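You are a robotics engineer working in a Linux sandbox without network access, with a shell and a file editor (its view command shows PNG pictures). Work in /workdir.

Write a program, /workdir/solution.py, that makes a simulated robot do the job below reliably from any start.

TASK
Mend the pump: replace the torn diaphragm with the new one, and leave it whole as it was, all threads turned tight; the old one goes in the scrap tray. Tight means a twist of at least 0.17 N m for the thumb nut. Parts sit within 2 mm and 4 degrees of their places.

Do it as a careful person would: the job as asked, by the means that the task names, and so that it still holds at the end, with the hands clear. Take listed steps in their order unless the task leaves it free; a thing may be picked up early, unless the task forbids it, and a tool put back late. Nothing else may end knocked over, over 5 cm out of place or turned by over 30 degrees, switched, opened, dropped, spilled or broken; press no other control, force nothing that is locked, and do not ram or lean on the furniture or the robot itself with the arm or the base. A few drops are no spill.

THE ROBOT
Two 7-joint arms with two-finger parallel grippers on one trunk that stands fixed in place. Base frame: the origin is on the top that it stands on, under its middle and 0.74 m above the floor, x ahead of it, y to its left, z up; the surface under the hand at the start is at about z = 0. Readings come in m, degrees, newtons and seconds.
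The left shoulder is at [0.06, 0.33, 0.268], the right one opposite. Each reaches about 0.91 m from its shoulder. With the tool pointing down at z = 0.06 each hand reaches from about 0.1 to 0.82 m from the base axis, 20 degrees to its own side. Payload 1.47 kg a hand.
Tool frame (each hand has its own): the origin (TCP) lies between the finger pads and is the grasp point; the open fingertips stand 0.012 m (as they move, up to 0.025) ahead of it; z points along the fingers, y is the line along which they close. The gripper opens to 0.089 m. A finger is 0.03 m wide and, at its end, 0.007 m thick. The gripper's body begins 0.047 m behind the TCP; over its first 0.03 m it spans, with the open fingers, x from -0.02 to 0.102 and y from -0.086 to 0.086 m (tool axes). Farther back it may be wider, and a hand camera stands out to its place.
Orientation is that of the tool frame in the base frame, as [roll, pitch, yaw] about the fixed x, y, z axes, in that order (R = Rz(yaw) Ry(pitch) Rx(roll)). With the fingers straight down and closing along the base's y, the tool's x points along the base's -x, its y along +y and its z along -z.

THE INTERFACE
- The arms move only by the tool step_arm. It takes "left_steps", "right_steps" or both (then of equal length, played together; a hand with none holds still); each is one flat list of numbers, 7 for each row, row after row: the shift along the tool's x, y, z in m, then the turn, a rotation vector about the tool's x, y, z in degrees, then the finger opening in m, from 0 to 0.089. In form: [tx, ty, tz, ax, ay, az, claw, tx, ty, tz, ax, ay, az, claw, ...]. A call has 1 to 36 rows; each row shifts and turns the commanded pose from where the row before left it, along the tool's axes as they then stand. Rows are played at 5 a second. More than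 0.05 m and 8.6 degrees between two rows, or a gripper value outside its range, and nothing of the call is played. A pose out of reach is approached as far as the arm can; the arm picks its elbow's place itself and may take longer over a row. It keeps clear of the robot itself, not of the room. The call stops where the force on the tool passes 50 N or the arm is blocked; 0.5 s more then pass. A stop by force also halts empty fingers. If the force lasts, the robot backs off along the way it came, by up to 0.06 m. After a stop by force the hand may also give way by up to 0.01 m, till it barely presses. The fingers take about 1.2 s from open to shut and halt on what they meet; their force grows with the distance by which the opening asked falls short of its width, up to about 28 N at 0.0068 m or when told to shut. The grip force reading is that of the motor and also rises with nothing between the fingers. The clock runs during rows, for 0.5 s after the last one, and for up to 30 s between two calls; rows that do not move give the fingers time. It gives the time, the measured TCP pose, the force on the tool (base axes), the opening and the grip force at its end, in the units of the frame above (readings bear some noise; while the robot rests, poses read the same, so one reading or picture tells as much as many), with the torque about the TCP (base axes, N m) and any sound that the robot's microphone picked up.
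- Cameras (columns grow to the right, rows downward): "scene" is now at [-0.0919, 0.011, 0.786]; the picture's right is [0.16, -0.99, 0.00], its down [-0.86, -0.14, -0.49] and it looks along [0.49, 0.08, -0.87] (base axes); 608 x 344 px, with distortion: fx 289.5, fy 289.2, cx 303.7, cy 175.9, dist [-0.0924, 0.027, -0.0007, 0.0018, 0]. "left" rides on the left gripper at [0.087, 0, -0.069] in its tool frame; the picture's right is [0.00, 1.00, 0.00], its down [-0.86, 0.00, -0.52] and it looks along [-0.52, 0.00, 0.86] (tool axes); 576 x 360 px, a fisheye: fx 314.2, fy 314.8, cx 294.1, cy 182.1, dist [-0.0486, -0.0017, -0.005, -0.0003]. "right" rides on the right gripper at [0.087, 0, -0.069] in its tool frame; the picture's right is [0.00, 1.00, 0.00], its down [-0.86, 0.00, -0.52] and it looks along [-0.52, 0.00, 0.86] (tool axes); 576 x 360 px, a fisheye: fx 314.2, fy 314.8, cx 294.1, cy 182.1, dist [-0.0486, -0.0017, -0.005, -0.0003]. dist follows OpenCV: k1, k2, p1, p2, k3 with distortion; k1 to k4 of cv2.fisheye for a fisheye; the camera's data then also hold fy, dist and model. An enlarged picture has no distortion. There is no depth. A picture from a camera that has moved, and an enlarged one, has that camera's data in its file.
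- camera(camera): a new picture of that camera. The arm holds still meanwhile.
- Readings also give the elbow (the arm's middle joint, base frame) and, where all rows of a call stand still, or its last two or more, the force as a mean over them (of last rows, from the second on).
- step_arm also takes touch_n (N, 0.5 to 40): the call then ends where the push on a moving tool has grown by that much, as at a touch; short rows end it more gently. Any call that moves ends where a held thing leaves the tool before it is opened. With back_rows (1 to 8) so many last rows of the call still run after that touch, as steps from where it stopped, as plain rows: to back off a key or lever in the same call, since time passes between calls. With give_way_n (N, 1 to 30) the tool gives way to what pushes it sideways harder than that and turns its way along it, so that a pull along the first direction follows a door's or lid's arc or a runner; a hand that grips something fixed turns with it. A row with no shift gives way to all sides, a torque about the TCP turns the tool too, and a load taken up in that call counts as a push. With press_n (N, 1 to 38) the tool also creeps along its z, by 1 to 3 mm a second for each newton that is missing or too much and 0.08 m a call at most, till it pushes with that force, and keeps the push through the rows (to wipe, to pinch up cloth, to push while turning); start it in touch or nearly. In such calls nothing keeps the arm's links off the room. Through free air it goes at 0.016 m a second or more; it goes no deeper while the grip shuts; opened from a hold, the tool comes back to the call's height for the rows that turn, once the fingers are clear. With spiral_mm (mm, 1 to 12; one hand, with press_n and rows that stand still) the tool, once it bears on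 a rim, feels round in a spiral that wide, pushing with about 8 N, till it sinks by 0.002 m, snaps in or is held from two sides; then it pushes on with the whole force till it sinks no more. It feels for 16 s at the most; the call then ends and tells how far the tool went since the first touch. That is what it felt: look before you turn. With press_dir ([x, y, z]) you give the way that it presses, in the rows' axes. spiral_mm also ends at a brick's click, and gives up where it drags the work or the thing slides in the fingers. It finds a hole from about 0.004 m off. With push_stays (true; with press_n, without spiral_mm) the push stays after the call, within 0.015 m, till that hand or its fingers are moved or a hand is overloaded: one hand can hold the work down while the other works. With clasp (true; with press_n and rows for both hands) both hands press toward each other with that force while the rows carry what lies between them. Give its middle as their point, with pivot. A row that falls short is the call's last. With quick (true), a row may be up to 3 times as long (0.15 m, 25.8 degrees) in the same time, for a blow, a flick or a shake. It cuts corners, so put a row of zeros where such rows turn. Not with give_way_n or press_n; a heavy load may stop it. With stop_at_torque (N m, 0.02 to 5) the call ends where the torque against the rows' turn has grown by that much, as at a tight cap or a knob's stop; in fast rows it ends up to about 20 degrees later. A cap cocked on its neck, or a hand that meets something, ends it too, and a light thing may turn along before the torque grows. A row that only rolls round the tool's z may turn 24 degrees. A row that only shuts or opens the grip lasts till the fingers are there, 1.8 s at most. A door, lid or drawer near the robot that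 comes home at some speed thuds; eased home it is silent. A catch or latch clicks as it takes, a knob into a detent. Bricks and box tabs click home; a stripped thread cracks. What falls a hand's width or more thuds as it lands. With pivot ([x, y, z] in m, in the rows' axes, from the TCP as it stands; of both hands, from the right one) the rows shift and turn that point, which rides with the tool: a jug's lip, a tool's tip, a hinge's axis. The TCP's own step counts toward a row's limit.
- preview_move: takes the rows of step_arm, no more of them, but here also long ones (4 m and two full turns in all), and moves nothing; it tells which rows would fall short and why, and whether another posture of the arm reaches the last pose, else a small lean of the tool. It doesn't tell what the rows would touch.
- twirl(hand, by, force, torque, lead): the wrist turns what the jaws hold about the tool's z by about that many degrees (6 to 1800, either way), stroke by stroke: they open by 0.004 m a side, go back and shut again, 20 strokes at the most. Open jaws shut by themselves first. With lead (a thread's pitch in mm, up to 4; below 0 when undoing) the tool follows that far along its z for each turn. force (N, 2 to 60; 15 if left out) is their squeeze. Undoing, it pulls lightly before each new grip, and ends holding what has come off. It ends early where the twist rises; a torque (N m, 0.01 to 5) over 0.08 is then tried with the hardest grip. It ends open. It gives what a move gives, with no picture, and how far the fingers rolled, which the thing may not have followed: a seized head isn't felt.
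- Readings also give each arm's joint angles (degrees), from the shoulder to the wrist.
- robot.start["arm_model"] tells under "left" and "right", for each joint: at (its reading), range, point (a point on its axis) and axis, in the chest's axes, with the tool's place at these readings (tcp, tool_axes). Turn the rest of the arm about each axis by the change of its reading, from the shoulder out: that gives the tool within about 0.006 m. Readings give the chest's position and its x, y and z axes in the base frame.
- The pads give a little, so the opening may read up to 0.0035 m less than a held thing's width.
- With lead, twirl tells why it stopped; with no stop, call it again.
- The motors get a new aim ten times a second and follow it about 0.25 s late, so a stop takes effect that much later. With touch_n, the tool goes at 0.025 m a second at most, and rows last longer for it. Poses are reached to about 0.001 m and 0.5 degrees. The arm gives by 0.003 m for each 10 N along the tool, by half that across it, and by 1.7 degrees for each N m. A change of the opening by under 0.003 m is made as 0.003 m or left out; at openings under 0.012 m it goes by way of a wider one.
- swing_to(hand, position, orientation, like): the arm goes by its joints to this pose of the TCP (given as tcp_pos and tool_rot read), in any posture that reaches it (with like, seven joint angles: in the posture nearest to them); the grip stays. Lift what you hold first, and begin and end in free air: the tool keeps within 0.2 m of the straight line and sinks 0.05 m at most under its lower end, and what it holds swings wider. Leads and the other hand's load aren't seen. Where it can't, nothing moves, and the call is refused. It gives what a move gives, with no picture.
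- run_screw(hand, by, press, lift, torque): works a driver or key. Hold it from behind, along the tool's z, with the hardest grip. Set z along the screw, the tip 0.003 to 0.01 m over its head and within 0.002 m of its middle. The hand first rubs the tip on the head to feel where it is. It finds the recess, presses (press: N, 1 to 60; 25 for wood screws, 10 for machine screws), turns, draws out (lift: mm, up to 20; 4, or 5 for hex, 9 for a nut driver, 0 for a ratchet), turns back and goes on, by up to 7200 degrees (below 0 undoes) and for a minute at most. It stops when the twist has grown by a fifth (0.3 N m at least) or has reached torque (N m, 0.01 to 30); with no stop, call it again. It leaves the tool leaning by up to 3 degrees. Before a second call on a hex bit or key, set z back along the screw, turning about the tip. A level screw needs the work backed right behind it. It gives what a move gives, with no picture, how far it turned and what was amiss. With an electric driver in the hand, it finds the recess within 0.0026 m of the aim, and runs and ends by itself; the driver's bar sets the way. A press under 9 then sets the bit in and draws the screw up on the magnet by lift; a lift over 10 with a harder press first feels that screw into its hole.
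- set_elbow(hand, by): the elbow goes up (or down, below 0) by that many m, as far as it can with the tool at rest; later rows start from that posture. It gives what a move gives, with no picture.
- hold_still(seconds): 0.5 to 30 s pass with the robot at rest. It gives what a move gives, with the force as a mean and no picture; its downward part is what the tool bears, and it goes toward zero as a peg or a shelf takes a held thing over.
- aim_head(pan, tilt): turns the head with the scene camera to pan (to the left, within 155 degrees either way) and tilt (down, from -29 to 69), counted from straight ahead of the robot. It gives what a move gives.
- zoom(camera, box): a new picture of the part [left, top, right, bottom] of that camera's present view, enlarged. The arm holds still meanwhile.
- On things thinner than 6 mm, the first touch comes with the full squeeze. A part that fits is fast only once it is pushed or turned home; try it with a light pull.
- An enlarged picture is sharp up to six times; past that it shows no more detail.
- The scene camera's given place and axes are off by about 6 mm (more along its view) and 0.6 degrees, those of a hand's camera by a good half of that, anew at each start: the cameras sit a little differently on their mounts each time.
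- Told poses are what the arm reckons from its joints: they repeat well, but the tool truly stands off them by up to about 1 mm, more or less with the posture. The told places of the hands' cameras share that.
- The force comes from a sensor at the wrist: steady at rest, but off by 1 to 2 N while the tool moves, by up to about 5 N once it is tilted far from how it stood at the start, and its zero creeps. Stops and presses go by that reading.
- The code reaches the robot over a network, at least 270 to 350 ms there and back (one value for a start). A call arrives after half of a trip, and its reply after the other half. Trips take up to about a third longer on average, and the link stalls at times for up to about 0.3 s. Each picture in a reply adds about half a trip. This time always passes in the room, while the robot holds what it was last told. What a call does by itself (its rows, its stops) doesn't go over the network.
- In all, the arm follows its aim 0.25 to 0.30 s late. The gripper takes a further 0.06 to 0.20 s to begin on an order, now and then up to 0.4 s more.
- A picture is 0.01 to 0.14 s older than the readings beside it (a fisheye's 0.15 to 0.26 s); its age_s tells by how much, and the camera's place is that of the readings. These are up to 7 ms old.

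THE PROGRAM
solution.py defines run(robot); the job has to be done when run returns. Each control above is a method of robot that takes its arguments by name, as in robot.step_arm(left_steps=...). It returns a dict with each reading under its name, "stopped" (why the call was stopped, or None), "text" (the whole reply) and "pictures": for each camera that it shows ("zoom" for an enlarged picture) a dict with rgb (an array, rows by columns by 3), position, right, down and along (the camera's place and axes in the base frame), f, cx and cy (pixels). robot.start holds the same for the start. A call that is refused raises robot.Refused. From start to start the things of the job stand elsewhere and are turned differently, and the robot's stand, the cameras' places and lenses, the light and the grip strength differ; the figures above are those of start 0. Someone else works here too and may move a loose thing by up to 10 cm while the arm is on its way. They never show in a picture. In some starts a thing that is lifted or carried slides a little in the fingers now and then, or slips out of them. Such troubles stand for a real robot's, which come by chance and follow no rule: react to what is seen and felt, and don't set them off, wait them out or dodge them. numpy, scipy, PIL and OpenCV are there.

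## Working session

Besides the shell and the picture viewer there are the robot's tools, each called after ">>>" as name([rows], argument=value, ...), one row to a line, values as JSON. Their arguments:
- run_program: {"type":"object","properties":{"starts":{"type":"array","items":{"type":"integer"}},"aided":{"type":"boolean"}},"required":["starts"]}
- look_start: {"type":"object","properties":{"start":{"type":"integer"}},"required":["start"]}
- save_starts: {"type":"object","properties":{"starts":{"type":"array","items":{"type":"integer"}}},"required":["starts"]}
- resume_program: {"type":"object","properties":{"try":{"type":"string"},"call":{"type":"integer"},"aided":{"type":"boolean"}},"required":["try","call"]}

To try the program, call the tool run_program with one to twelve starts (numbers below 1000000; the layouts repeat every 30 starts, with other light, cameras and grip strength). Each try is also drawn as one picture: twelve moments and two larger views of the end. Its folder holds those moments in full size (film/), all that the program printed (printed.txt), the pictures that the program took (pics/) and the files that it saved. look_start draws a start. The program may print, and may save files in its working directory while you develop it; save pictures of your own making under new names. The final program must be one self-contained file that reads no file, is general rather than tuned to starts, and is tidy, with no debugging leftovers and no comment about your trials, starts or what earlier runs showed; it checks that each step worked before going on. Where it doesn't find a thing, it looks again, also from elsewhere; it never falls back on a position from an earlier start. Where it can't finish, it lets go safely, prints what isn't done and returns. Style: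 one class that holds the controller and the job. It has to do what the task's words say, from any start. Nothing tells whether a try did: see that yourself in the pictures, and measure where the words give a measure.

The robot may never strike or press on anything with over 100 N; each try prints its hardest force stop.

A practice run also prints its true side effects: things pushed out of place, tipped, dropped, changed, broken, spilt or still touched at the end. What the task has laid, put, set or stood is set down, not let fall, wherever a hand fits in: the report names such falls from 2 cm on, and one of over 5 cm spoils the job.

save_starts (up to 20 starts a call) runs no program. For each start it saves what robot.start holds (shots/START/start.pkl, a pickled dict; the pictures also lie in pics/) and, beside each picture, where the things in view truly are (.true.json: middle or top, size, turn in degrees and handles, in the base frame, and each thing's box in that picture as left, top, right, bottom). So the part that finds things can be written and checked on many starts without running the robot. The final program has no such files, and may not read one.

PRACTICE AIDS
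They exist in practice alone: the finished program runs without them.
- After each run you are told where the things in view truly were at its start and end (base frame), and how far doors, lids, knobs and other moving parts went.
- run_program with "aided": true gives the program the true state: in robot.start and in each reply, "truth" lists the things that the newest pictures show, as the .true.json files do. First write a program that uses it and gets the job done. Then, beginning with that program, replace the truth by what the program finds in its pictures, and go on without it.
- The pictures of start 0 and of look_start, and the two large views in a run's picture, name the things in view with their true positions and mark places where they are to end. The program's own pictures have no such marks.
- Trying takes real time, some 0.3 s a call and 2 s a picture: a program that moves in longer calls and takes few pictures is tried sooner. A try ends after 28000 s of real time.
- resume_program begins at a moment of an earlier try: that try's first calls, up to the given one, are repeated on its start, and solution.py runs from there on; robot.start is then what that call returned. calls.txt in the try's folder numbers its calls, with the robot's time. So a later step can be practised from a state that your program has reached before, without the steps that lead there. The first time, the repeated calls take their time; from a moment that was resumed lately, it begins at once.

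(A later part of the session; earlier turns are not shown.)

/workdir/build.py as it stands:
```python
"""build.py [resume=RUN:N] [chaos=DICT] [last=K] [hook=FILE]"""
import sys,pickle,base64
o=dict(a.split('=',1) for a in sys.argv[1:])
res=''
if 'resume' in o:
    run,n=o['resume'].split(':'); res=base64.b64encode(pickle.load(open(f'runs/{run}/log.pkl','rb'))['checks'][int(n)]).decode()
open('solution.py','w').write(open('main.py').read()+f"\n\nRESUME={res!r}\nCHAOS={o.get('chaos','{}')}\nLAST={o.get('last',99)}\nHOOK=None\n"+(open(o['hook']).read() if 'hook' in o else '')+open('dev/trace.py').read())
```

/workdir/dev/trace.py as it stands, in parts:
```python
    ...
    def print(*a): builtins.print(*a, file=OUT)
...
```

View /tmp/m208.png

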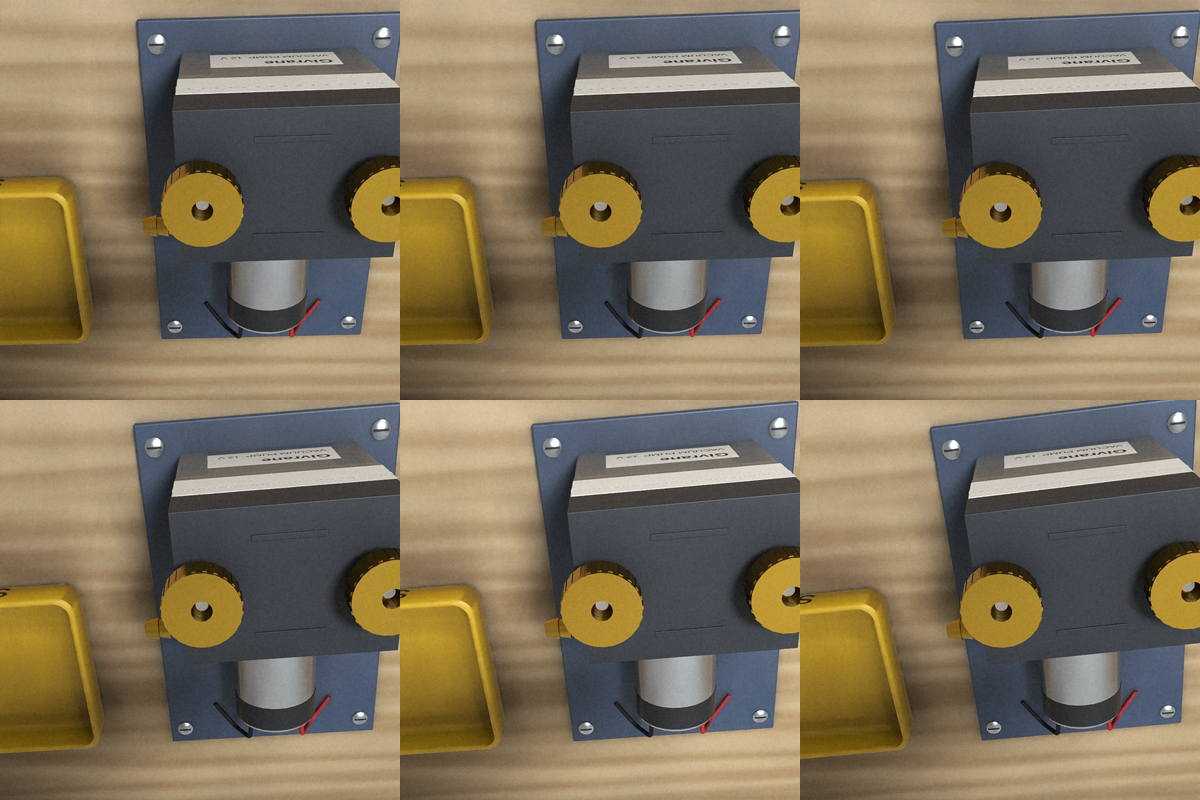

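```bash
cd /workdir && cat dev/trace.py | head -150; cat pr.sh; python build.py last=2
```

```text
def _trace():
    import pickle, sys, time, base64, zlib
    np.set_printoptions(precision=4, suppress=True, linewidth=250)
    C = PumpMender
    import builtins
    OUT = open('trace.txt', 'w', buffering=1)
    def print(*a): builtins.print(*a, file=OUT)
    def both(*a): builtins.print(*a); print('###', *a)
    globals()['print'] = both
    LOG = []; CHECK = {}
    RES = pickle.loads(zlib.decompress(base64.b64decode(RESUME))) if RESUME else None
    N = [RES['n'] if RES else 0]; STEP = [0]; M = []
    chaos = Record(rng=None, left=None, seen=set())
    def short(T): return '(%.1f %.1f %.1f y%.1f t%.1f)' % (*(T[:3, 3] * 1e3), yaw_of(T), np.degrees(np.arccos(np.clip(T[2, 2], -1, 1))))
    def stack():
        f = sys._getframe(2); names = []
        while f:
            if f.f_code.co_name not in ('play', 'call', 'f', 'g', 'run', 'stack', 'chain', '<module>', '_real_run', 'look_at', 'move', 'goes_to', '<genexpr>'): names.append(f.f_code.co_name)
            if f.f_code.co_name == 'run': break
            f = f.f_back
        return names
    def chain(): return '<'.join(stack()[:3])
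    class Spy:
        def __init__(s, robot): s._r = robot; s.start = dict(robot.start); s.Refused = robot.Refused; s.truth = None; s.pic = None
        def __getattr__(s, name):
            def f(**k):
                m = M[0]
                if name == 'step_arm' and m.held is not None and CHAOS and STEP[0] not in chaos.seen and stack()[0] in ('travel', 'lift') and stack()[1] in ('carry_over', 'draw_off'):
                    key = m.hand + '_steps'; rows = np.array(k[key]).reshape(-1, 7)
                    if chaos.left is None:
                        chaos.left = chaos.rng.uniform(*CHAOS.get('way', (0.03, 0.2))) if chaos.rng.random() < CHAOS.get(STEP[0], CHAOS.get('p', 0)) else 9
                    way = np.cumsum(norm(rows[:, :3], axis=1))
                    if way[-1] > chaos.left:
                        chaos.seen.add(STEP[0]); i = int(np.argmax(way > chaos.left)); rows = rows[:i + 1]
                        rows[i, :6] *= 1 - (way[i] - chaos.left) / norm(rows[i, :3])
                        N[0] += 3; s._r.step_arm(**{key: rows.ravel().tolist()})
                        s._r.step_arm(**{key: [0] * 6 + [min(m.held_gap + 0.012, 0.089)]})
                        r = dict(s._r.step_arm(**{key: [0] * 7})); r['stopped'] = 'CHAOS'
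                        both('CHAOS drop of', m.held.name, 'in step', STEP[0], 'at call', N[0])
                        return r
                    chaos.left -= way[-1]
                N[0] += 1
                r = getattr(s._r, name)(**k)
                if name == 'zoom': s.truth = r.get('truth'); s.pic = r['pictures']['zoom']['rgb']
                if name == 'preview_move' and 'short' in r['text']: print('   preview:', r['text'][:200].replace('\n', ' '))
                return r
            return f
    FIELDS = ('hand', 'opening', 'mount', 'scene_shift', 'bench_colour', 'pump_for', 'clutter', 'usual_joints', 'in_hand', 'held_gap', 'clearness')
    def checkpoint(self):
        CHECK[N[0]] = zlib.compress(pickle.dumps(dict(n=N[0], step=STEP[0], fields={k: getattr(self, k) for k in FIELDS}, held=self.held and self.held.name, seen=chaos.seen,
            things={t.name: (t.pose, t.lost) for t in self.things + [self.whole_pump]}, state={k: v for k, v in self.state.items() if k not in ('pictures', 'arm_model', 'truth')},
            lens={c: {k: (np.zeros_like(v) if k == 'rgb' else v) for k, v in p.items()} for c, p in self.robot.start['pictures'].items()})))
        print('    checkpoint', N[0], 'step', STEP[0])
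    init = C.__init__
    def __init__(self, robot):
        spy = Spy(robot); M.append(self)
        chaos.rng = np.random.default_rng([int(abs(x) * 1e4) for x in robot.start['left_tcp_pos']] + [CHAOS.get('seed', 0)])
        if RES: spy.start.update(RES['state']); spy.start['pictures'] = RES['lens']
        init(self, spy)
        if RES:
            for k, v in RES['fields'].items(): setattr(self, k, v)
            for t in self.things + [self.whole_pump]:
                t.pose, t.lost = RES['things'][t.name]
                if t.name == RES['held']: self.held = t
            chaos.seen = RES['seen']
    C.__init__ = __init__
    plan = C.plan
    def f(self):
        def step(k, action):
            def g(*a):
                if RES and k < RES['step'] or k > LAST: return
                STEP[0] = k; chaos.left = None; print('=== step', k); checkpoint(self)
                if HOOK: HOOK(self, k, short)
                action(*a)
            return g
        return [(name, step(k, action), a) for k, (name, action, a) in enumerate(plan(self))]
    C.plan = f
    for name in ('search', 'set_right', 'hand_over'):
        def make(real):
            def g(self, *a): checkpoint(self); return real(self, *a)
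            return g
        setattr(C, name, make(getattr(C, name)))
    call = C.call
    def f(self, control, **k):
        st = call(self, control, **k); r = self.state; h = self.hand
        if control != 'hold_still':
            more = [l for l in r['text'].split('\n') if not l.startswith(('left_', 'right_', 'chest', 'head', 'clock', 'stopped'))]
            T = self.tool()
            print('%3d %6.1f %s %s (%.1f %.1f %.1f y%.1f t%.1f) F%s Tz%.2f g%.1f/%.0f w%.0f %s %s %s' % (N[0], r['clock'], h[0], chain(), *T[:3, 3] * 1e3, heading_of(T), norm(lean_of(T)), r[h + '_wrist_force'], r[h + '_wrist_torque'][2], r[h + '_finger_gap'] * 1e3, r[h + '_grasp_force'], self.wind(), {a: b for a, b in k.items() if 'steps' not in a} or '', ('STOP ' + st[:150] if st else '') + (' J%s E%.2f' % (np.rint(r[h + '_joint angles']).astype(int).tolist(), r[h + '_elbow'][2]) if self.cramped() or control == 'swing_to' or 'hand_over' in stack() else ''), ' | '.join(l for l in more if 'joints allow' not in l)[:300]))
        return st
    C.call = f
    look = C.look
    def g(self, *a, **k):
        v = look(self, *a, **k); v.n = N[0]
        tr = [t for t in self.robot.truth or [] if 'centre' in t and any(w in t['name'] for w in ('thumb', 'diaph', 'valve', 'pump head', 'scrap'))]
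        LOG.append(dict(n=N[0], who=chain(), args=a, png=cv2.imencode('.png', self.robot.pic)[1], truth=tr, colour=dict(self.bench_colour), hand=self.hand,
                        view={x: getattr(v, x) for x in ('camera', 'pose', 'tool', 'gap', 'f', 'centre')},
                        lost=[t.name for t in self.things if t.lost], poses={t.name: t.pose for t in self.things + [self.whole_pump]}, held=self.held and self.held.name, in_hand=self.in_hand))
        print('%3d look %s' % (N[0], chain()), ' '.join('%s(%d %d %d y%d t%d)' % (t['name'][:9].replace(' ', '_'), *np.rint(np.array(t['centre']) * 1e3), t['yaw'], t['tilt']) for t in tr if norm(np.array(t['centre'][:2]) - a[0][:2]) < a[1] + 0.01))
        return v
    C.look = g
    def wrap_(name, show):
        real = getattr(C, name)
        def f(self, *a, **k):
            t0 = time.process_time(); r = real(self, *a, **k); print('      %s %s [%.1fs]' % (name, show(self, r, *a), time.process_time() - t0)); return r
        setattr(C, name, f)
    wrap_('home_in', lambda s, r, v, t, p, *_: '%s %s -> %s a=%.2f' % (t.name, short(p), short(r[0]), r[1]))
    wrap_('find', lambda s, r, v, t, *_: '%s %s %s' % (t.name, r, short(t.pose) if r else ''))
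    wrap_('recognise', lambda s, r, v, t, near, *_: '%s views %d near %s %s %s' % (t.name, len(v), (near * 1e3).round(), r, (short(t.pose), (apply(t.pose, t.middle)[0] * 1e3).round()) if r else ''))
    wrap_('grips', lambda s, r, t, *_: '%s %d ' % (t.name, len(r)) + ' '.join('%s%s %s c=%.2f' % (g.handle.side, '*' * int(g.plain), short(g.tool), g.cost) for g in r[:2]))
    wrap_('hold', lambda s, r, *_: 'in_hand ' + short(s.in_hand) + ' c=%.2f' % s.clearness)
    wrap_('check_hold', lambda s, r, *_: '%s in_hand %s a=%.2f' % (r, short(s.in_hand), s.clearness))
    wrap_('survey', lambda s, r: 'pump ' + short(s.whole_pump.pose) + ' mount %s' % (s.mount[s.hand][:3, 3] * 1e3))
    wrap_('free_place', lambda s, r, *_: short(r))
    wrap_('lower_onto', lambda s, r, *_: '%.1f mm' % (r * 1e3))
    real_run = C.run
    def f(self):
        try: real_run(self)
        except Exception:
            import traceback; both(traceback.format_exc())
        finally: pickle.dump(dict(looks=LOG, clutter=self.clutter, checks=CHECK), open('log.pkl', 'wb'))
    C.run = f


_trace()
#!/bin/sh
# pr.sh run [from] [to]
sed -e 's/ *| *\(left\|right\) joints allow.*//' -e 's/ *\(left\|right\) joints allow.*//' -e 's/STOP stopped in row \([0-9]*\) ([a-z]* hand): \(.\{0,45\}\).*/STOP \1 \2/' -e 's/move<//' -e "s/{'touch_n': \([0-9]*\)}/T\1/" runs/$1/trace.txt | awk -v a=${2:-0} -v b=${3:-99999} '{ if ($1 ~ /^[0-9]+$/) n=$1+0; if (n>=a && n<=b) print }' | cut -c1-${W:-190}
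```

>>> run_program(starts=[208], aided=true)

```text
start 208: the program ran to its end; ended at 278 s after 126 calls; force stops 0; side effects: none; picture: runs/041_start208/film.png
truly, at the start (base frame, m): new diaphragm middle [0.414, 0.125, 0.007], turned 96.0 degrees; valve plate middle [0.298, -0.03, 0.06], turned -90.0 degrees; pump head middle [0.298, -0.03, 0.079], turned -90.0 degrees; thumb nut middle [0.298, -0.001, 0.095], turned -90.0 degrees; thumb nut middle [0.298, -0.059, 0.095], turned -90.0 degrees; scrap tray top [0.368, -0.175, 0.004], turned -90.0 degrees; pump leaflet middle [0.582, -0.035, 0.133], turned -98.0 degrees; knurled nut middle [0.318, 0.272, 0.014], turned -90.0 degrees; small fan middle [0.418, 0.345, 0.008], turned -90.0 degrees; knurled nut middle [0.258, 0.272, 0.014], turned -90.0 degrees; scrap tray middle [0.368, -0.175, 0.011], turned -90.0 degrees; heat sink middle [0.288, 0.343, 0.019], turned -90.0 degrees; processor middle [0.468, 0.469, 0.021], turned -90.0 degrees
truly, at the end (base frame, m): new diaphragm middle [0.414, 0.125, 0.007], turned 96.0 degrees; valve plate middle [0.298, -0.03, 0.06], turned -90.0 degrees; pump head middle [0.298, -0.03, 0.079], turned -90.0 degrees; thumb nut middle [0.203, 0.066, 0.008], turned 38.0 degrees; thumb nut middle [0.298, 0.078, 0.008], turned 38.0 degrees; scrap tray top [0.368, -0.175, 0.004], turned -90.0 degrees; heat sink middle [0.288, 0.343, 0.019], turned -90.0 degrees; processor middle [0.468, 0.469, 0.021], turned -90.0 degrees; small fan middle [0.418, 0.345, 0.008], turned -90.0 degrees; mainboard test stand middle [0.308, 0.54, 0.021], turned -90.0 degrees; knurled nut middle [0.318, 0.272, 0.014], turned -90.0 degrees; graphics card middle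 [0.462, 0.573, 0.04], turned -90.0 degrees; knurled nut middle [0.258, 0.272, 0.014], turned -90.0 degrees; mainboard leaflet middle [0.622, 0.54, 0.133], turned -90.0 degrees; scrap tray middle [0.368, -0.175, 0.011], turned -90.0 degrees
The pump is mended.
```

```bash
cd /workdir && cp main.py solution.py; W=170 ./pr.sh 041_start208 33 126
```

```text
 33 look survey<get_bearings valve_pla(298 -30 60 y-90 t0) pump_head(298 -30 79 y-90 t0) thumb_nut(298 -1 95 y-90 t0) thumb_nut(298 -59 95 y-90 t0)
      home_in pump (297.3 -29.9 0.0 y0.2 t0.0) -> (301.2 -36.6 -2.0 y-0.3 t0.0) a=0.56 [0.4s]
      survey pump (298.1 -30.1 0.0 y-0.1 t0.0) mount [ 82.0929   0.9315 -69.466 ] [2.0s]
=== step 1
    checkpoint 33 step 1
 34   68.7 r jaws<travel<straddle (296.8 -29.9 149.4 y-70.5 t0.4) F[0.0, -0.2, 0.2] Tz-0.01 g39.9/0 w-119   
 35   69.8 r travel<straddle<unscrew (298.6 -59.1 150.4 y-70.6 t0.5) F[-0.3, -0.3, 0.1] Tz-0.01 g39.9/0 w-114   
 36   71.0 r roll<straddle<unscrew (298.2 -58.9 150.3 y-106.6 t0.4) F[0.0, 0.0, 0.1] Tz-0.02 g39.9/0 w-149   
 37   72.0 r reach_down<straddle<unscrew (298.2 -58.7 150.4 y-106.4 t0.1) F[-0.1, -0.1, 0.1] Tz-0.01 g39.9/0 w-149   
 38   74.7 r reach_down<straddle<unscrew (297.8 -59.7 116.3 y-106.9 t0.5) F[-0.3, -0.1, 0.3] Tz-0.01 g39.9/0 w-150 T5  
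 39   76.3 r jaws<grasp<unscrew (298.0 -59.6 116.7 y-107.0 t0.4) F[0.9, -0.2, 0.1] Tz-0.07 g24.0/28 w-150   
 40   79.7 r roll<stroke<unscrew (298.0 -59.2 117.6 y-166.5 t0.0) F[0.9, 0.4, 0.4] Tz0.01 g23.1/28 w143   
 41   81.2 r jaws<swing_back<unscrew (298.0 -59.2 117.5 y-166.5 t0.0) F[0.1, -0.1, 0.0] Tz-0.02 g34.3/0 w143   
 42   84.6 r roll<swing_back<unscrew (298.0 -59.9 117.8 y-100.4 t0.1) F[0.0, -0.1, 0.2] Tz-0.01 g34.3/0 w-144   
 43   86.1 r jaws<grasp<unscrew (298.2 -59.9 117.8 y-100.2 t0.1) F[1.5, -0.3, 0.1] Tz-0.03 g24.8/28 w-144   
 44   89.5 r roll<stroke<unscrew (297.3 -59.5 118.5 y-160.1 t0.1) F[0.1, 0.7, 0.5] Tz-0.01 g24.8/28 w149   
 45   91.0 r jaws<swing_back<unscrew (297.3 -59.5 118.4 y-160.1 t0.1) F[0.0, -0.1, 0.1] Tz-0.01 g34.0/0 w149   
 46   94.4 r roll<swing_back<unscrew (298.1 -59.3 118.2 y-99.2 t0.1) F[-0.1, 0.0, 0.1] Tz-0.02 g34.0/0 w-143   
 47   96.0 r jaws<grasp<unscrew (298.2 -59.5 118.1 y-99.0 t0.1) F[0.6, -0.3, 0.2] Tz-0.01 g24.0/28 w-143   
 48   99.5 r roll<stroke<unscrew (297.8 -59.3 119.0 y-158.9 t0.0) F[0.8, 0.5, 0.5] Tz0.00 g23.1/28 w150   
 49  100.9 r jaws<swing_back<unscrew (297.7 -59.3 119.0 y-159.0 t0.0) F[0.0, 0.0, 0.1] Tz-0.02 g34.3/0 w150   
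 50  104.4 r roll<swing_back<unscrew (297.6 -59.3 119.0 y-99.1 t0.2) F[0.1, 0.2, 0.0] Tz-0.01 g34.3/0 w-143   
 51  105.8 r jaws<grasp<unscrew (298.2 -59.4 119.7 y-99.1 t0.2) F[-0.3, -0.1, 0.3] Tz-0.03 g24.8/28 w-143   
 52  109.3 r roll<stroke<unscrew (298.1 -59.5 120.4 y-158.7 t0.1) F[0.3, 0.7, 0.4] Tz-0.04 g24.8/28 w150   
 53  110.5 r jaws<swing_back<unscrew (298.0 -59.8 120.1 y-158.7 t0.1) F[0.0, -0.1, 0.0] Tz-0.02 g33.7/0 w150   
 54  114.0 r roll<swing_back<unscrew (298.2 -59.7 119.6 y-99.4 t0.2) F[-0.1, -0.2, 0.1] Tz-0.02 g33.7/0 w-143   
 55  115.4 r jaws<grasp<unscrew (298.2 -59.6 119.6 y-99.2 t0.2) F[-0.4, 0.1, 0.2] Tz-0.03 g24.8/28 w-143   
 56  118.8 r roll<stroke<unscrew (297.7 -59.2 120.6 y-159.2 t0.0) F[0.4, 0.5, 0.5] Tz-0.03 g24.8/28 w150   
 57  120.3 r jaws<swing_back<unscrew (297.7 -59.2 120.5 y-159.3 t0.1) F[0.0, -0.1, 0.0] Tz-0.03 g34.0/0 w150   
 58  123.7 r roll<swing_back<unscrew (298.2 -59.6 121.2 y-99.0 t0.1) F[0.1, 0.0, 0.2] Tz-0.02 g34.0/0 w-143   
 59  125.3 r jaws<grasp<unscrew (298.1 -59.7 121.1 y-98.8 t0.1) F[1.4, -0.3, 0.1] Tz-0.01 g23.1/28 w-143   
 60  128.8 r roll<stroke<unscrew (297.8 -59.4 122.2 y-158.7 t0.3) F[0.3, 0.5, 0.4] Tz-0.01 g23.1/28 w150   
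 61  130.2 r jaws<swing_back<unscrew (297.7 -59.4 122.1 y-158.7 t0.2) F[0.1, 0.0, 0.1] Tz-0.02 g34.3/0 w150   
 62  133.6 r roll<swing_back<unscrew (297.9 -59.9 121.7 y-99.4 t0.3) F[-0.4, 0.0, 0.4] Tz-0.02 g34.3/0 w-143   
 63  135.3 r jaws<grasp<unscrew (298.0 -60.2 121.7 y-99.1 t0.3) F[0.8, -0.4, 0.1] Tz-0.02 g24.8/27 w-143   
 64  138.7 r roll<stroke<unscrew (297.6 -59.5 122.5 y-158.9 t0.2) F[0.3, 0.5, 0.4] Tz-0.02 g24.8/28 w150   
 65  140.2 r lift<holds_fast<unscrew (297.6 -59.5 122.5 y-159.1 t0.2) F[3.3, 4.1, -9.5] Tz0.01 g24.8/28 w150   
 66  141.2 r holds_fast<unscrew<take (297.5 -59.5 122.5 y-159.1 t0.2) F[3.3, 4.1, -9.5] Tz0.00 g24.8/28 w150   
 67  142.9 r jaws<swing_back<unscrew (297.6 -59.4 122.5 y-159.1 t0.2) F[-0.1, 0.0, 0.1] Tz-0.02 g33.7/0 w150   
 68  146.4 r roll<swing_back<unscrew (297.9 -59.5 126.6 y-98.6 t0.3) F[0.2, -0.2, 0.3] Tz-0.03 g33.7/0 w-142   
 69  148.1 r jaws<grasp<unscrew (298.2 -59.4 126.6 y-98.5 t0.3) F[1.0, -0.2, 0.2] Tz-0.02 g24.8/28 w-142   
 70  151.5 r roll<stroke<unscrew (297.8 -59.4 126.8 y-158.5 t0.2) F[0.1, 0.0, 0.5] Tz-0.02 g24.8/28 w151   
 71  153.0 r lift<holds_fast<unscrew (297.8 -59.9 130.7 y-158.7 t0.2) F[0.0, -0.2, -0.4] Tz-0.02 g24.8/28 w150   
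      hold in_hand (-0.1 0.0 28.9 y-158.7 t179.8) c=1.00 [0.0s]
 72  154.6 r lift<draw_off<unscrew (297.5 -59.4 150.7 y-158.7 t0.2) F[0.0, -0.2, -0.3] Tz-0.03 g24.8/28 w150 T10  
      free_place (298.1 77.9 0.0 y-111.3 t0.0) [1.3s]
 74  159.9 r travel<carry_over<put_on_bench (298.6 78.1 149.7 y90.4 t0.2) F[-0.1, -0.2, -0.3] Tz-0.01 g24.8/28 w31   
 75  161.3 r travel<carry_over<put_on_bench (298.2 77.3 69.0 y89.9 t0.3) F[0.0, -0.1, -0.2] Tz-0.01 g24.8/28 w29   
 76  164.0 r lower_onto<set_down<put_on_bench (297.8 77.9 34.7 y89.9 t0.6) F[0.1, 0.0, -0.1] Tz-0.02 g24.8/28 w31 T4  
 77  166.1 r lower_onto<set_down<put_on_bench (298.1 78.5 32.5 y89.9 t0.3) F[0.0, -0.1, 0.7] Tz-0.02 g24.8/28 w30 T4 STOP 6 the force on the tool changed by as much as w
      lower_onto 3.6 mm [0.0s]
 78  167.5 r jaws<let_go<set_down (298.1 78.5 32.4 y89.9 t0.3) F[0.0, -0.2, 0.4] Tz-0.01 g39.6/0 w31   
=== step 2
    checkpoint 78 step 2
 79  169.2 r travel<straddle<unscrew (297.0 77.4 150.4 y89.8 t0.2) F[-0.2, -0.2, 0.2] Tz-0.02 g39.6/0 w30   
 80  170.6 r travel<straddle<unscrew (298.6 -0.7 149.7 y89.8 t0.4) F[0.3, -0.1, 0.1] Tz-0.02 g39.6/0 w35   
 81  173.1 r roll<straddle<unscrew (298.1 -0.2 149.7 y-95.8 t0.2) F[-0.1, -0.2, 0.3] Tz-0.01 g39.9/0 w-149   
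 82  174.1 r reach_down<straddle<unscrew (298.2 -1.5 149.3 y-95.6 t0.2) F[0.0, -0.1, 0.2] Tz-0.02 g39.9/0 w-148   
 83  176.8 r reach_down<straddle<unscrew (298.4 -0.5 117.3 y-95.6 t0.3) F[-0.2, -0.1, 0.4] Tz-0.02 g39.6/0 w-149 T5  
 84  178.4 r jaws<grasp<unscrew (298.4 -0.6 117.1 y-95.6 t0.3) F[0.2, -0.4, 0.3] Tz-0.02 g24.8/28 w-149   
 85  181.8 r roll<stroke<unscrew (298.6 -0.8 117.9 y-155.8 t0.3) F[0.0, -0.3, 0.2] Tz-0.04 g24.8/28 w151   
 86  183.3 r jaws<swing_back<unscrew (298.7 -0.8 117.9 y-155.8 t0.3) F[-0.2, -0.1, 0.1] Tz-0.02 g34.0/0 w151   
 87  186.7 r roll<swing_back<unscrew (297.9 -0.7 117.6 y-97.0 t0.2) F[-0.2, -0.3, 0.2] Tz-0.01 g34.0/0 w-150   
 88  188.4 r jaws<grasp<unscrew (298.3 -0.5 117.8 y-96.8 t0.3) F[0.4, -0.2, 0.2] Tz-0.02 g24.8/28 w-150   
 89  191.8 r roll<stroke<unscrew (298.7 -1.1 118.6 y-156.5 t0.4) F[0.5, -1.6, 0.0] Tz0.01 g24.8/28 w151   
 90  193.3 r jaws<swing_back<unscrew (298.8 -1.1 118.6 y-156.6 t0.4) F[-0.2, -0.3, 0.3] Tz-0.02 g33.7/0 w150   
 91  196.7 r roll<swing_back<unscrew (297.8 -1.3 119.0 y-97.5 t0.3) F[0.0, -0.2, 0.2] Tz-0.02 g33.7/0 w-150   
 92  198.3 r jaws<grasp<unscrew (298.1 -1.3 119.1 y-97.3 t0.2) F[2.0, -0.3, 0.0] Tz-0.02 g23.1/28 w-150   
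 93  201.8 r roll<stroke<unscrew (298.5 -1.1 120.1 y-156.9 t0.2) F[0.0, -0.1, 0.2] Tz-0.03 g23.1/29 w150   
 94  203.2 r jaws<swing_back<unscrew (298.5 -1.1 120.1 y-157.5 t0.2) F[-0.1, -0.2, 0.1] Tz-0.02 g34.3/0 w150   
 95  206.7 r roll<swing_back<unscrew (298.4 -0.9 119.7 y-96.8 t0.2) F[-0.3, -0.3, 0.0] Tz-0.01 g34.3/0 w-149   
 96  208.3 r jaws<grasp<unscrew (298.3 -1.1 119.7 y-96.6 t0.2) F[0.6, -0.3, 0.3] Tz-0.02 g24.8/28 w-149   
 97  211.8 r roll<stroke<unscrew (298.6 -1.1 120.5 y-156.5 t0.4) F[-0.4, -0.8, 0.7] Tz-0.04 g24.8/28 w151   
 98  213.0 r jaws<swing_back<unscrew (298.6 -1.1 120.4 y-156.6 t0.4) F[-0.1, -0.4, 0.1] Tz-0.02 g33.7/0 w151   
 99  216.5 r roll<swing_back<unscrew (298.2 -0.8 120.6 y-97.8 t0.3) F[0.3, -0.2, -0.2] Tz-0.01 g33.7/0 w-150   
100  217.9 r jaws<grasp<unscrew (298.3 -0.7 120.6 y-97.6 t0.3) F[-0.6, -0.4, 0.1] Tz-0.01 g24.8/28 w-150   
101  221.4 r roll<stroke<unscrew (298.6 -1.0 121.5 y-157.4 t0.4) F[-0.4, -0.3, 0.3] Tz-0.04 g24.8/28 w150   
102  222.8 r jaws<swing_back<unscrew (298.6 -1.0 121.4 y-157.4 t0.4) F[0.1, -0.4, 0.1] Tz-0.01 g33.7/0 w150   
103  226.3 r roll<swing_back<unscrew (298.0 -0.5 121.0 y-97.6 t0.1) F[0.2, -0.4, 0.2] Tz-0.01 g33.7/0 w-150   
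104  227.7 r jaws<grasp<unscrew (298.2 -0.4 121.0 y-97.4 t0.2) F[0.6, -0.2, 0.1] Tz-0.02 g23.1/28 w-150   
105  231.4 r roll<stroke<unscrew (298.9 -0.9 121.6 y-157.2 t0.1) F[2.6, -0.9, 0.1] Tz-0.04 g23.1/28 w150   
106  232.6 r jaws<swing_back<unscrew (298.0 -0.9 121.8 y-157.6 t0.0) F[0.1, -0.2, 0.0] Tz-0.01 g34.3/0 w150   
107  236.0 r roll<swing_back<unscrew (298.2 -1.3 122.1 y-97.2 t0.2) F[0.0, -0.1, 0.4] Tz-0.03 g34.3/0 w-149   
108  237.7 r jaws<grasp<unscrew (298.3 -1.2 121.7 y-97.2 t0.2) F[-0.5, 0.0, 0.3] Tz-0.02 g24.8/28 w-149   
109  241.1 r roll<stroke<unscrew (298.5 -1.0 122.6 y-156.8 t0.3) F[0.5, 0.1, 0.0] Tz-0.01 g24.8/28 w151   
110  242.6 r lift<holds_fast<unscrew (298.5 -1.1 122.6 y-156.9 t0.4) F[3.4, 3.9, -9.0] Tz-0.01 g24.8/28 w151   
111  243.6 r holds_fast<unscrew<take (298.5 -1.1 122.6 y-156.9 t0.4) F[3.4, 3.8, -9.0] Tz-0.01 g24.8/28 w151   
112  245.5 r jaws<swing_back<unscrew (298.5 -1.0 122.6 y-156.9 t0.4) F[0.0, -0.2, 0.2] Tz-0.01 g33.7/0 w151   
113  248.9 r roll<swing_back<unscrew (298.7 -1.2 127.2 y-97.7 t0.1) F[0.1, -0.3, 0.1] Tz-0.01 g33.7/0 w-149   
114  250.6 r jaws<grasp<unscrew (298.5 -0.8 127.0 y-97.4 t0.1) F[0.6, -0.2, 0.4] Tz0.00 g24.8/28 w-149   
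115  254.0 r roll<stroke<unscrew (298.6 -1.1 127.3 y-157.3 t0.2) F[0.8, -0.4, 0.1] Tz-0.01 g24.8/28 w150   
116  255.5 r lift<holds_fast<unscrew (298.1 -1.0 130.8 y-157.4 t0.2) F[0.0, -0.3, -0.3] Tz-0.02 g24.8/28 w150   
      hold in_hand (-0.1 -0.1 28.9 y-157.4 t179.8) c=1.00 [0.0s]
117  257.1 r lift<draw_off<unscrew (298.4 -0.5 150.9 y-157.4 t0.2) F[0.0, -0.2, -0.5] Tz-0.01 g24.8/28 w151 T10  
      free_place (202.1 65.9 0.0 y-112.6 t0.0) [1.3s]
119  262.6 r travel<carry_over<put_on_bench (201.8 65.8 149.8 y89.9 t0.3) F[0.1, -0.2, 0.0] Tz-0.01 g24.8/28 w22   
120  264.1 r travel<carry_over<put_on_bench (201.1 66.2 68.9 y90.1 t0.2) F[0.1, -0.1, -0.2] Tz0.00 g24.8/28 w14   
121  266.8 r lower_onto<set_down<put_on_bench (203.1 65.5 35.0 y90.0 t0.2) F[0.0, -0.1, 0.0] Tz-0.01 g24.8/28 w8 T4  
122  268.5 r lower_onto<set_down<put_on_bench (203.1 65.7 33.1 y90.0 t0.3) F[0.0, 0.0, 0.5] Tz-0.01 g24.8/28 w8 T4 STOP 4 the force on the tool changed by as much as w
      lower_onto 4.2 mm [0.0s]
123  270.0 r jaws<let_go<set_down (203.1 65.6 33.1 y90.0 t0.2) F[0.0, -0.1, 0.4] Tz-0.01 g39.6/0 w8   
### The pump is mended.
124  272.4 r travel<rest (202.8 66.3 249.9 y90.0 t0.4) F[0.2, -0.2, 0.0] Tz-0.01 g39.6/0 w26   
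125  276.9 r travel<rest (329.4 -420.5 352.9 y109.8 t0.2) F[0.1, -0.1, 0.1] Tz-0.01 g39.6/0 w106   
126  277.9 r travel<rest (329.1 -419.2 349.2 y109.8 t0.4) F[0.1, -0.2, 0.4] Tz-0.01 g39.6/0 w106   
```

```bash
cd /workdir && cat > solution.py <<'E'
def run(robot):
    s = robot.start
    print({k: v for k, v in s.items() if k.startswith('right_') or k in ('clock', 'stopped')})
    r = robot.camera(camera='right')
    for t in r.get('truth') or []:
        if 'thumb' in t['name']: print(t)
    r = robot.camera(camera='scene')
    for t in r.get('truth') or []:
        if 'thumb' in t['name']: print(t)
E
```

```text
(no output)
```

>>> resume_program(try="040_start208", call=40, aided=true)

```text
start 208: the program ran to its end; ended at 84 s after 2 calls; force stops 0; side effects: pump nut1 is still touched; picture: runs/042_start208/film.png
truly, at the start (base frame, m): new diaphragm middle [0.414, 0.125, 0.007], turned 96.0 degrees; valve plate middle [0.298, -0.03, 0.06], turned -90.0 degrees; pump head middle [0.298, -0.03, 0.079], turned -90.0 degrees; thumb nut middle [0.298, -0.001, 0.095], turned -90.0 degrees; thumb nut middle [0.298, -0.059, 0.095], turned -90.0 degrees; scrap tray top [0.368, -0.175, 0.004], turned -90.0 degrees; pump leaflet middle [0.582, -0.035, 0.133], turned -98.0 degrees; knurled nut middle [0.318, 0.272, 0.014], turned -90.0 degrees; small fan middle [0.418, 0.345, 0.008], turned -90.0 degrees; knurled nut middle [0.258, 0.272, 0.014], turned -90.0 degrees; scrap tray middle [0.368, -0.175, 0.011], turned -90.0 degrees; heat sink middle [0.288, 0.343, 0.019], turned -90.0 degrees; processor middle [0.468, 0.469, 0.021], turned -90.0 degrees
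truly, at the end (base frame, m): new diaphragm middle [0.414, 0.125, 0.007], turned 96.0 degrees; valve plate middle [0.298, -0.03, 0.06], turned -90.0 degrees; pump head middle [0.298, -0.03, 0.079], turned -90.0 degrees; thumb nut middle [0.298, -0.001, 0.095], turned -85.0 degrees; thumb nut middle [0.298, -0.059, 0.095], turned -152.0 degrees; scrap tray top [0.368, -0.175, 0.004], turned -90.0 degrees; scrap tray middle [0.368, -0.175, 0.011], turned -90.0 degrees; pump leaflet middle [0.582, -0.035, 0.133], turned -98.0 degrees; heat sink middle [0.288, 0.343, 0.019], turned -90.0 degrees; knurled nut middle [0.318, 0.272, 0.014], turned -90.0 degrees; knurled nut middle [0.258, 0.272, 0.014], turned -90.0 degrees; processor middle [0.468, 0.469, 0.021], turned -90.0 degrees; small fan middle [0.418, 0.345, 0.008], turned -90.0 degrees; mainboard test stand middle [0.308, 0.54, 0.021], turned -90.0 degrees; graphics card middle [0.462, 0.573, 0.04], turned -90.0 degrees; mainboard leaflet middle [0.622, 0.54, 0.133], turned -90.0 degrees
{'stopped': None, 'clock': 82.7, 'right_tcp_pos': [0.2984, -0.059, 0.1177], 'right_tool_rot': [179.8, 0.1, -166.5], 'right_wrist_force': [0.6, 2.9, -0.7], 'right_wrist_torque': [0.08, -0.01, -0.36], 'right_finger_gap': 0.0245, 'right_grasp_force': 27.4, 'right_joint angles': [57.9, -10.9, -9.4, 148.5, -2.5, 42.1, -143.0], 'right_elbow': [0.0649, -0.3389, 0.566]}
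{'name': 'thumb nut', 'centre': [0.298, -0.001, 0.095], 'size': [0.025, 0.025, 0.015], 'yaw': -85.0, 'tilt': 0, 'foot_top_z': [0.088, 0.103]}
{'name': 'thumb nut', 'centre': [0.298, -0.059, 0.095], 'size': [0.025, 0.025, 0.015], 'yaw': -153.0, 'tilt': 0, 'foot_top_z': [0.088, 0.103]}
{'name': 'thumb nut', 'centre': [0.298, -0.001, 0.095], 'size': [0.025, 0.025, 0.015], 'yaw': -85.0, 'tilt': 0, 'foot_top_z': [0.088, 0.103]}
{'name': 'thumb nut', 'centre': [0.298, -0.059, 0.095], 'size': [0.025, 0.025, 0.015], 'yaw': -152.0, 'tilt': 0, 'foot_top_z': [0.088, 0.103]}
```

>>> resume_program(try="040_start208", call=64, aided=true)

```text
start 208: the program ran to its end; ended at 143 s after 2 calls; force stops 0; side effects: pump nut1 is still touched; picture: runs/043_start208/film.png
truly, at the start (base frame, m): new diaphragm middle [0.414, 0.125, 0.007], turned 96.0 degrees; valve plate middle [0.298, -0.03, 0.06], turned -90.0 degrees; pump head middle [0.298, -0.03, 0.079], turned -90.0 degrees; thumb nut middle [0.298, -0.001, 0.095], turned -90.0 degrees; thumb nut middle [0.298, -0.059, 0.095], turned -90.0 degrees; scrap tray top [0.368, -0.175, 0.004], turned -90.0 degrees; pump leaflet middle [0.582, -0.035, 0.133], turned -98.0 degrees; knurled nut middle [0.318, 0.272, 0.014], turned -90.0 degrees; small fan middle [0.418, 0.345, 0.008], turned -90.0 degrees; knurled nut middle [0.258, 0.272, 0.014], turned -90.0 degrees; scrap tray middle [0.368, -0.175, 0.011], turned -90.0 degrees; heat sink middle [0.288, 0.343, 0.019], turned -90.0 degrees; processor middle [0.468, 0.469, 0.021], turned -90.0 degrees
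truly, at the end (base frame, m): new diaphragm middle [0.414, 0.125, 0.007], turned 96.0 degrees; valve plate middle [0.298, -0.03, 0.06], turned -90.0 degrees; pump head middle [0.298, -0.03, 0.079], turned -90.0 degrees; thumb nut middle [0.298, -0.001, 0.095], turned -85.0 degrees; thumb nut middle [0.298, -0.059, 0.095], turned -146.0 degrees; scrap tray top [0.368, -0.175, 0.004], turned -90.0 degrees; scrap tray middle [0.368, -0.175, 0.011], turned -90.0 degrees; pump leaflet middle [0.582, -0.035, 0.133], turned -98.0 degrees; heat sink middle [0.288, 0.343, 0.019], turned -90.0 degrees; knurled nut middle [0.318, 0.272, 0.014], turned -90.0 degrees; knurled nut middle [0.258, 0.272, 0.014], turned -90.0 degrees; processor middle [0.468, 0.469, 0.021], turned -90.0 degrees; small fan middle [0.418, 0.345, 0.008], turned -90.0 degrees; mainboard test stand middle [0.308, 0.54, 0.021], turned -90.0 degrees; graphics card middle [0.462, 0.573, 0.04], turned -90.0 degrees; mainboard leaflet middle [0.622, 0.54, 0.133], turned -90.0 degrees
{'stopped': None, 'clock': 141.6, 'right_tcp_pos': [0.2992, -0.0586, 0.1226], 'right_tool_rot': [-180.0, 0.4, -158.7], 'right_wrist_force': [1.2, 3.6, 0.0], 'right_wrist_torque': [0.2, 0.05, -0.36], 'right_finger_gap': 0.0245, 'right_grasp_force': 27.4, 'right_joint angles': [60.6, -11.7, -12.1, 148.3, -3.8, 42.9, -149.7], 'right_elbow': [0.0649, -0.3429, 0.565]}
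{'name': 'thumb nut', 'centre': [0.298, -0.001, 0.095], 'size': [0.025, 0.025, 0.015], 'yaw': -85.0, 'tilt': 0, 'foot_top_z': [0.088, 0.103]}
{'name': 'thumb nut', 'centre': [0.298, -0.059, 0.095], 'size': [0.025, 0.025, 0.015], 'yaw': -146.0, 'tilt': 0, 'foot_top_z': [0.088, 0.103]}
{'name': 'thumb nut', 'centre': [0.298, -0.001, 0.095], 'size': [0.025, 0.025, 0.015], 'yaw': -85.0, 'tilt': 0, 'foot_top_z': [0.088, 0.103]}
{'name': 'thumb nut', 'centre': [0.298, -0.059, 0.095], 'size': [0.025, 0.025, 0.015], 'yaw': -146.0, 'tilt': 0, 'foot_top_z': [0.088, 0.103]}
```

>>> resume_program(try="040_start208", call=69, aided=true)

```text
start 208: the program ran to its end; ended at 152 s after 2 calls; force stops 0; side effects: pump nut1 is still touched; picture: runs/044_start208/film.png
truly, at the start (base frame, m): new diaphragm middle [0.414, 0.125, 0.007], turned 96.0 degrees; valve plate middle [0.298, -0.03, 0.06], turned -90.0 degrees; pump head middle [0.298, -0.03, 0.079], turned -90.0 degrees; thumb nut middle [0.298, -0.001, 0.095], turned -90.0 degrees; thumb nut middle [0.298, -0.059, 0.095], turned -90.0 degrees; scrap tray top [0.368, -0.175, 0.004], turned -90.0 degrees; pump leaflet middle [0.582, -0.035, 0.133], turned -98.0 degrees; knurled nut middle [0.318, 0.272, 0.014], turned -90.0 degrees; small fan middle [0.418, 0.345, 0.008], turned -90.0 degrees; knurled nut middle [0.258, 0.272, 0.014], turned -90.0 degrees; scrap tray middle [0.368, -0.175, 0.011], turned -90.0 degrees; heat sink middle [0.288, 0.343, 0.019], turned -90.0 degrees; processor middle [0.468, 0.469, 0.021], turned -90.0 degrees
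truly, at the end (base frame, m): new diaphragm middle [0.414, 0.125, 0.007], turned 96.0 degrees; valve plate middle [0.298, -0.03, 0.06], turned -90.0 degrees; pump head middle [0.298, -0.03, 0.079], turned -90.0 degrees; thumb nut middle [0.298, -0.001, 0.095], turned -85.0 degrees; thumb nut middle [0.298, -0.059, 0.095], turned -146.0 degrees; scrap tray top [0.368, -0.175, 0.004], turned -90.0 degrees; scrap tray middle [0.368, -0.175, 0.011], turned -90.0 degrees; pump leaflet middle [0.582, -0.035, 0.133], turned -98.0 degrees; heat sink middle [0.288, 0.343, 0.019], turned -90.0 degrees; knurled nut middle [0.318, 0.272, 0.014], turned -90.0 degrees; knurled nut middle [0.258, 0.272, 0.014], turned -90.0 degrees; processor middle [0.468, 0.469, 0.021], turned -90.0 degrees; small fan middle [0.418, 0.345, 0.008], turned -90.0 degrees; mainboard test stand middle [0.308, 0.54, 0.021], turned -90.0 degrees; graphics card middle [0.462, 0.573, 0.04], turned -90.0 degrees; mainboard leaflet middle [0.622, 0.54, 0.133], turned -90.0 degrees
{'stopped': None, 'clock': 151.3, 'right_tcp_pos': [0.299, -0.0601, 0.1273], 'right_tool_rot': [180.0, 0.0, -98.8], 'right_wrist_force': [0.6, -0.4, 2.2], 'right_mean force': [-0.13, -0.35, 1.81], 'right_wrist_torque': [0.04, -0.01, -0.04], 'right_finger_gap': 0.0, 'right_grasp_force': 21.9, 'right_joint angles': [27.2, -12.9, 21.4, 147.8, 6.7, 44.5, 142.2], 'right_elbow': [0.035, -0.3209, 0.5649]}
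{'name': 'thumb nut', 'centre': [0.298, -0.001, 0.095], 'size': [0.025, 0.025, 0.015], 'yaw': -85.0, 'tilt': 0, 'foot_top_z': [0.088, 0.103]}
{'name': 'thumb nut', 'centre': [0.298, -0.059, 0.095], 'size': [0.025, 0.025, 0.015], 'yaw': -146.0, 'tilt': 0, 'foot_top_z': [0.088, 0.103]}
{'name': 'thumb nut', 'centre': [0.298, -0.001, 0.095], 'size': [0.025, 0.025, 0.015], 'yaw': -85.0, 'tilt': 0, 'foot_top_z': [0.088, 0.103]}
{'name': 'thumb nut', 'centre': [0.298, -0.059, 0.095], 'size': [0.025, 0.025, 0.015], 'yaw': -146.0, 'tilt': 0, 'foot_top_z': [0.088, 0.103]}
```

```bash
cd /workdir && cp main.py solution.py
```

```text
(no output)
```

```bash
cd /workdir && cat > probe1.py <<'E'
def run(robot):
    def show(tag, r):
        t = [t for t in robot.camera(camera='right').get('truth') or [] if 'thumb' in t['name']]
        more = [l for l in r['text'].split('\n') if not l.startswith(('left_', 'right_', 'chest', 'head', 'clock'))]
        print(tag, r['right_tcp_pos'], r['right_tool_rot'], r['right_wrist_force'], r['right_wrist_torque'], r['right_finger_gap'],
              [(x['yaw'], x['foot_top_z'][0]) for x in t], ' | '.join(more)[:200])
    show('start', robot.start)
    show('open', robot.step_arm(right_steps=[0]*6+[0.034]))
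    show('back', robot.step_arm(right_steps=[0,0,0,0,0,23,0.034]*13))
    show('shut', robot.step_arm(right_steps=[0]*7))
    for i in range(13):
        show(i, robot.step_arm(right_steps=[0,0,0,0,0,-23,0]))
E
cp probe1.py solution.py
```

```text
(no output)
```

>>> resume_program(try="040_start208", call=40, aided=true)

```text
start 208: the program ran to its end; ended at 111 s after 33 calls; force stops 0; side effects: pump nut1 is still touched; picture: runs/045_start208/film.png
truly, at the start (base frame, m): new diaphragm middle [0.414, 0.125, 0.007], turned 96.0 degrees; valve plate middle [0.298, -0.03, 0.06], turned -90.0 degrees; pump head middle [0.298, -0.03, 0.079], turned -90.0 degrees; thumb nut middle [0.298, -0.001, 0.095], turned -90.0 degrees; thumb nut middle [0.298, -0.059, 0.095], turned -90.0 degrees; scrap tray top [0.368, -0.175, 0.004], turned -90.0 degrees; pump leaflet middle [0.582, -0.035, 0.133], turned -98.0 degrees; knurled nut middle [0.318, 0.272, 0.014], turned -90.0 degrees; small fan middle [0.418, 0.345, 0.008], turned -90.0 degrees; knurled nut middle [0.258, 0.272, 0.014], turned -90.0 degrees; scrap tray middle [0.368, -0.175, 0.011], turned -90.0 degrees; heat sink middle [0.288, 0.343, 0.019], turned -90.0 degrees; processor middle [0.468, 0.469, 0.021], turned -90.0 degrees
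truly, at the end (base frame, m): new diaphragm middle [0.414, 0.125, 0.007], turned 96.0 degrees; valve plate middle [0.298, -0.03, 0.06], turned -90.0 degrees; pump head middle [0.298, -0.03, 0.079], turned -90.0 degrees; thumb nut middle [0.298, -0.001, 0.095], turned -85.0 degrees; thumb nut middle [0.298, -0.059, 0.095], turned -148.0 degrees; scrap tray top [0.368, -0.175, 0.004], turned -90.0 degrees; scrap tray middle [0.368, -0.175, 0.011], turned -90.0 degrees; pump leaflet middle [0.582, -0.035, 0.133], turned -98.0 degrees; heat sink middle [0.288, 0.343, 0.019], turned -90.0 degrees; knurled nut middle [0.318, 0.272, 0.014], turned -90.0 degrees; knurled nut middle [0.258, 0.272, 0.014], turned -90.0 degrees; processor middle [0.468, 0.469, 0.021], turned -90.0 degrees; small fan middle [0.418, 0.345, 0.008], turned -90.0 degrees; mainboard test stand middle [0.308, 0.54, 0.021], turned -90.0 degrees; graphics card middle [0.462, 0.573, 0.04], turned -90.0 degrees; mainboard leaflet middle [0.622, 0.54, 0.133], turned -90.0 degrees
0.0, -330.0]
0 [0.2983, -0.0595, 0.1177] [-179.9, -0.1, -82.2] [-3.7, 0.6, 0.8] [0.05, 0.13, -0.21] 0.0236 [(-85.0, 0.088), (-152.0, 0.088)] right joints allow a turn about the tool's z of: [50.0, -310.0]
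1 [0.2988, -0.0604, 0.1175] [-179.8, -0.1, -59.1] [0.3, -0.2, 0.1] [-0.04, 0.09, -0.19] 0.0248 [(-85.0, 0.088), (-152.0, 0.088)] right joints allow a turn about the tool's z of: [70.0, -290.0]
2 [0.2989, -0.0598, 0.1173] [-179.8, -0.2, -36.4] [-0.2, 0.8, 0.2] [0.04, 0.06, -0.38] 0.0236 [(-85.0, 0.088), (-151.0, 0.088)] right joints allow a turn about the tool's z of: [100.0, -260.0]
3 [0.2988, -0.0594, 0.1173] [-179.8, -0.3, -13.2] [0.1, 1.1, 0.2] [-0.03, -0.01, -0.15] 0.0248 [(-85.0, 0.088), (-151.0, 0.088)] right joints allow a turn about the tool's z of: [120.0, -240.0]
4 [0.2989, -0.0589, 0.1177] [179.9, -0.4, 9.3] [0.4, 3.1, 0.0] [0.12, 0.04, -0.44] 0.0236 [(-85.0, 0.088), (-151.0, 0.088)] right joints allow a turn about the tool's z of: [140.0, -220.0]
5 [0.2984, -0.0591, 0.1177] [179.8, -0.4, 32.7] [-0.6, 3.4, 0.1] [0.1, 0.04, -0.21] 0.0248 [(-85.0, 0.088), (-150.0, 0.088)] right joints allow a turn about the tool's z of: [200.0, -190.0]
6 [0.2981, -0.0592, 0.1176] [179.7, -0.1, 56.0] [-3.1, 4.0, 0.3] [0.03, 0.01, -0.16] 0.0236 [(-85.0, 0.088), (-150.0, 0.088)] right joints allow a turn about the tool's z of: [190.0, -170.0]
7 [0.2979, -0.06, 0.1174] [-180.0, 0.2, 79.0] [-2.9, 2.0, 0.9] [0.06, 0.06, -0.19] 0.0248 [(-85.0, 0.088), (-150.0, 0.088)] right joints allow a turn about the tool's z of: [210.0, -150.0]
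8 [0.2983, -0.0605, 0.1172] [179.9, 0.2, 101.5] [-4.0, 0.9, 1.4] [0.12, -0.08, -0.41] 0.0236 [(-85.0, 0.088), (-149.0, 0.088)] right joints allow a turn about the tool's z of: [270.0, -130.0]
9 [0.2987, -0.0601, 0.1175] [180.0, 0.2, 124.6] [0.0, 0.3, 0.1] [0.04, -0.04, -0.19] 0.0248 [(-85.0, 0.088), (-149.0, 0.088)] right joints allow a turn about the tool's z of: [260.0, -100.0]
10 [0.2992, -0.0599, 0.1175] [179.9, 0.2, 147.4] [1.3, 1.1, -0.1] [0.09, -0.01, -0.41] 0.0236 [(-85.0, 0.088), (-149.0, 0.088)] right joints allow a turn about the tool's z of: [280.0, -80.0]
11 [0.2989, -0.0592, 0.1179] [179.8, 0.2, 170.8] [0.3, 3.2, 0.1] [0.08, 0.09, -0.17] 0.0248 [(-85.0, 0.088), (-148.0, 0.088)] right joints allow a turn about the tool's z of: [300.0, -60.0]
12 [0.299, -0.0588, 0.1181] [179.8, 0.4, -166.8] [-0.5, 3.8, 0.1] [0.18, 0.07, -0.45] 0.0236 [(-85.0, 0.088), (-148.0, 0.088)] right joints allow a turn about the tool's z of: [330.0, -30.0]
```

```bash
cd /workdir && cp main.py solution.py
```

```text
(no output)
```

```bash
cd /workdir && cat > probe2.py <<'E'
def run(robot):
    def show(tag, r):
        t = [t for t in robot.camera(camera='right').get('truth') or [] if 'thumb' in t['name']]
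        more = [l for l in r['text'].split('\n') if not l.startswith(('left', 'right', 'chest', 'head', 'clock'))]
        print(tag, r['right_tcp_pos'], r['right_tool_rot'], r['right_wrist_force'], r['right_wrist_torque'], r['right_finger_gap'],
              [(x['yaw'], x['foot_top_z'][0]) for x in t], ' | '.join(more)[:200])
    show('start', robot.start)
    for i in range(13):
        show(i, robot.step_arm(right_steps=[0,0,-0.00006,0,0,-23,0]))
E
cp probe2.py solution.py
```

```text
(no output)
```

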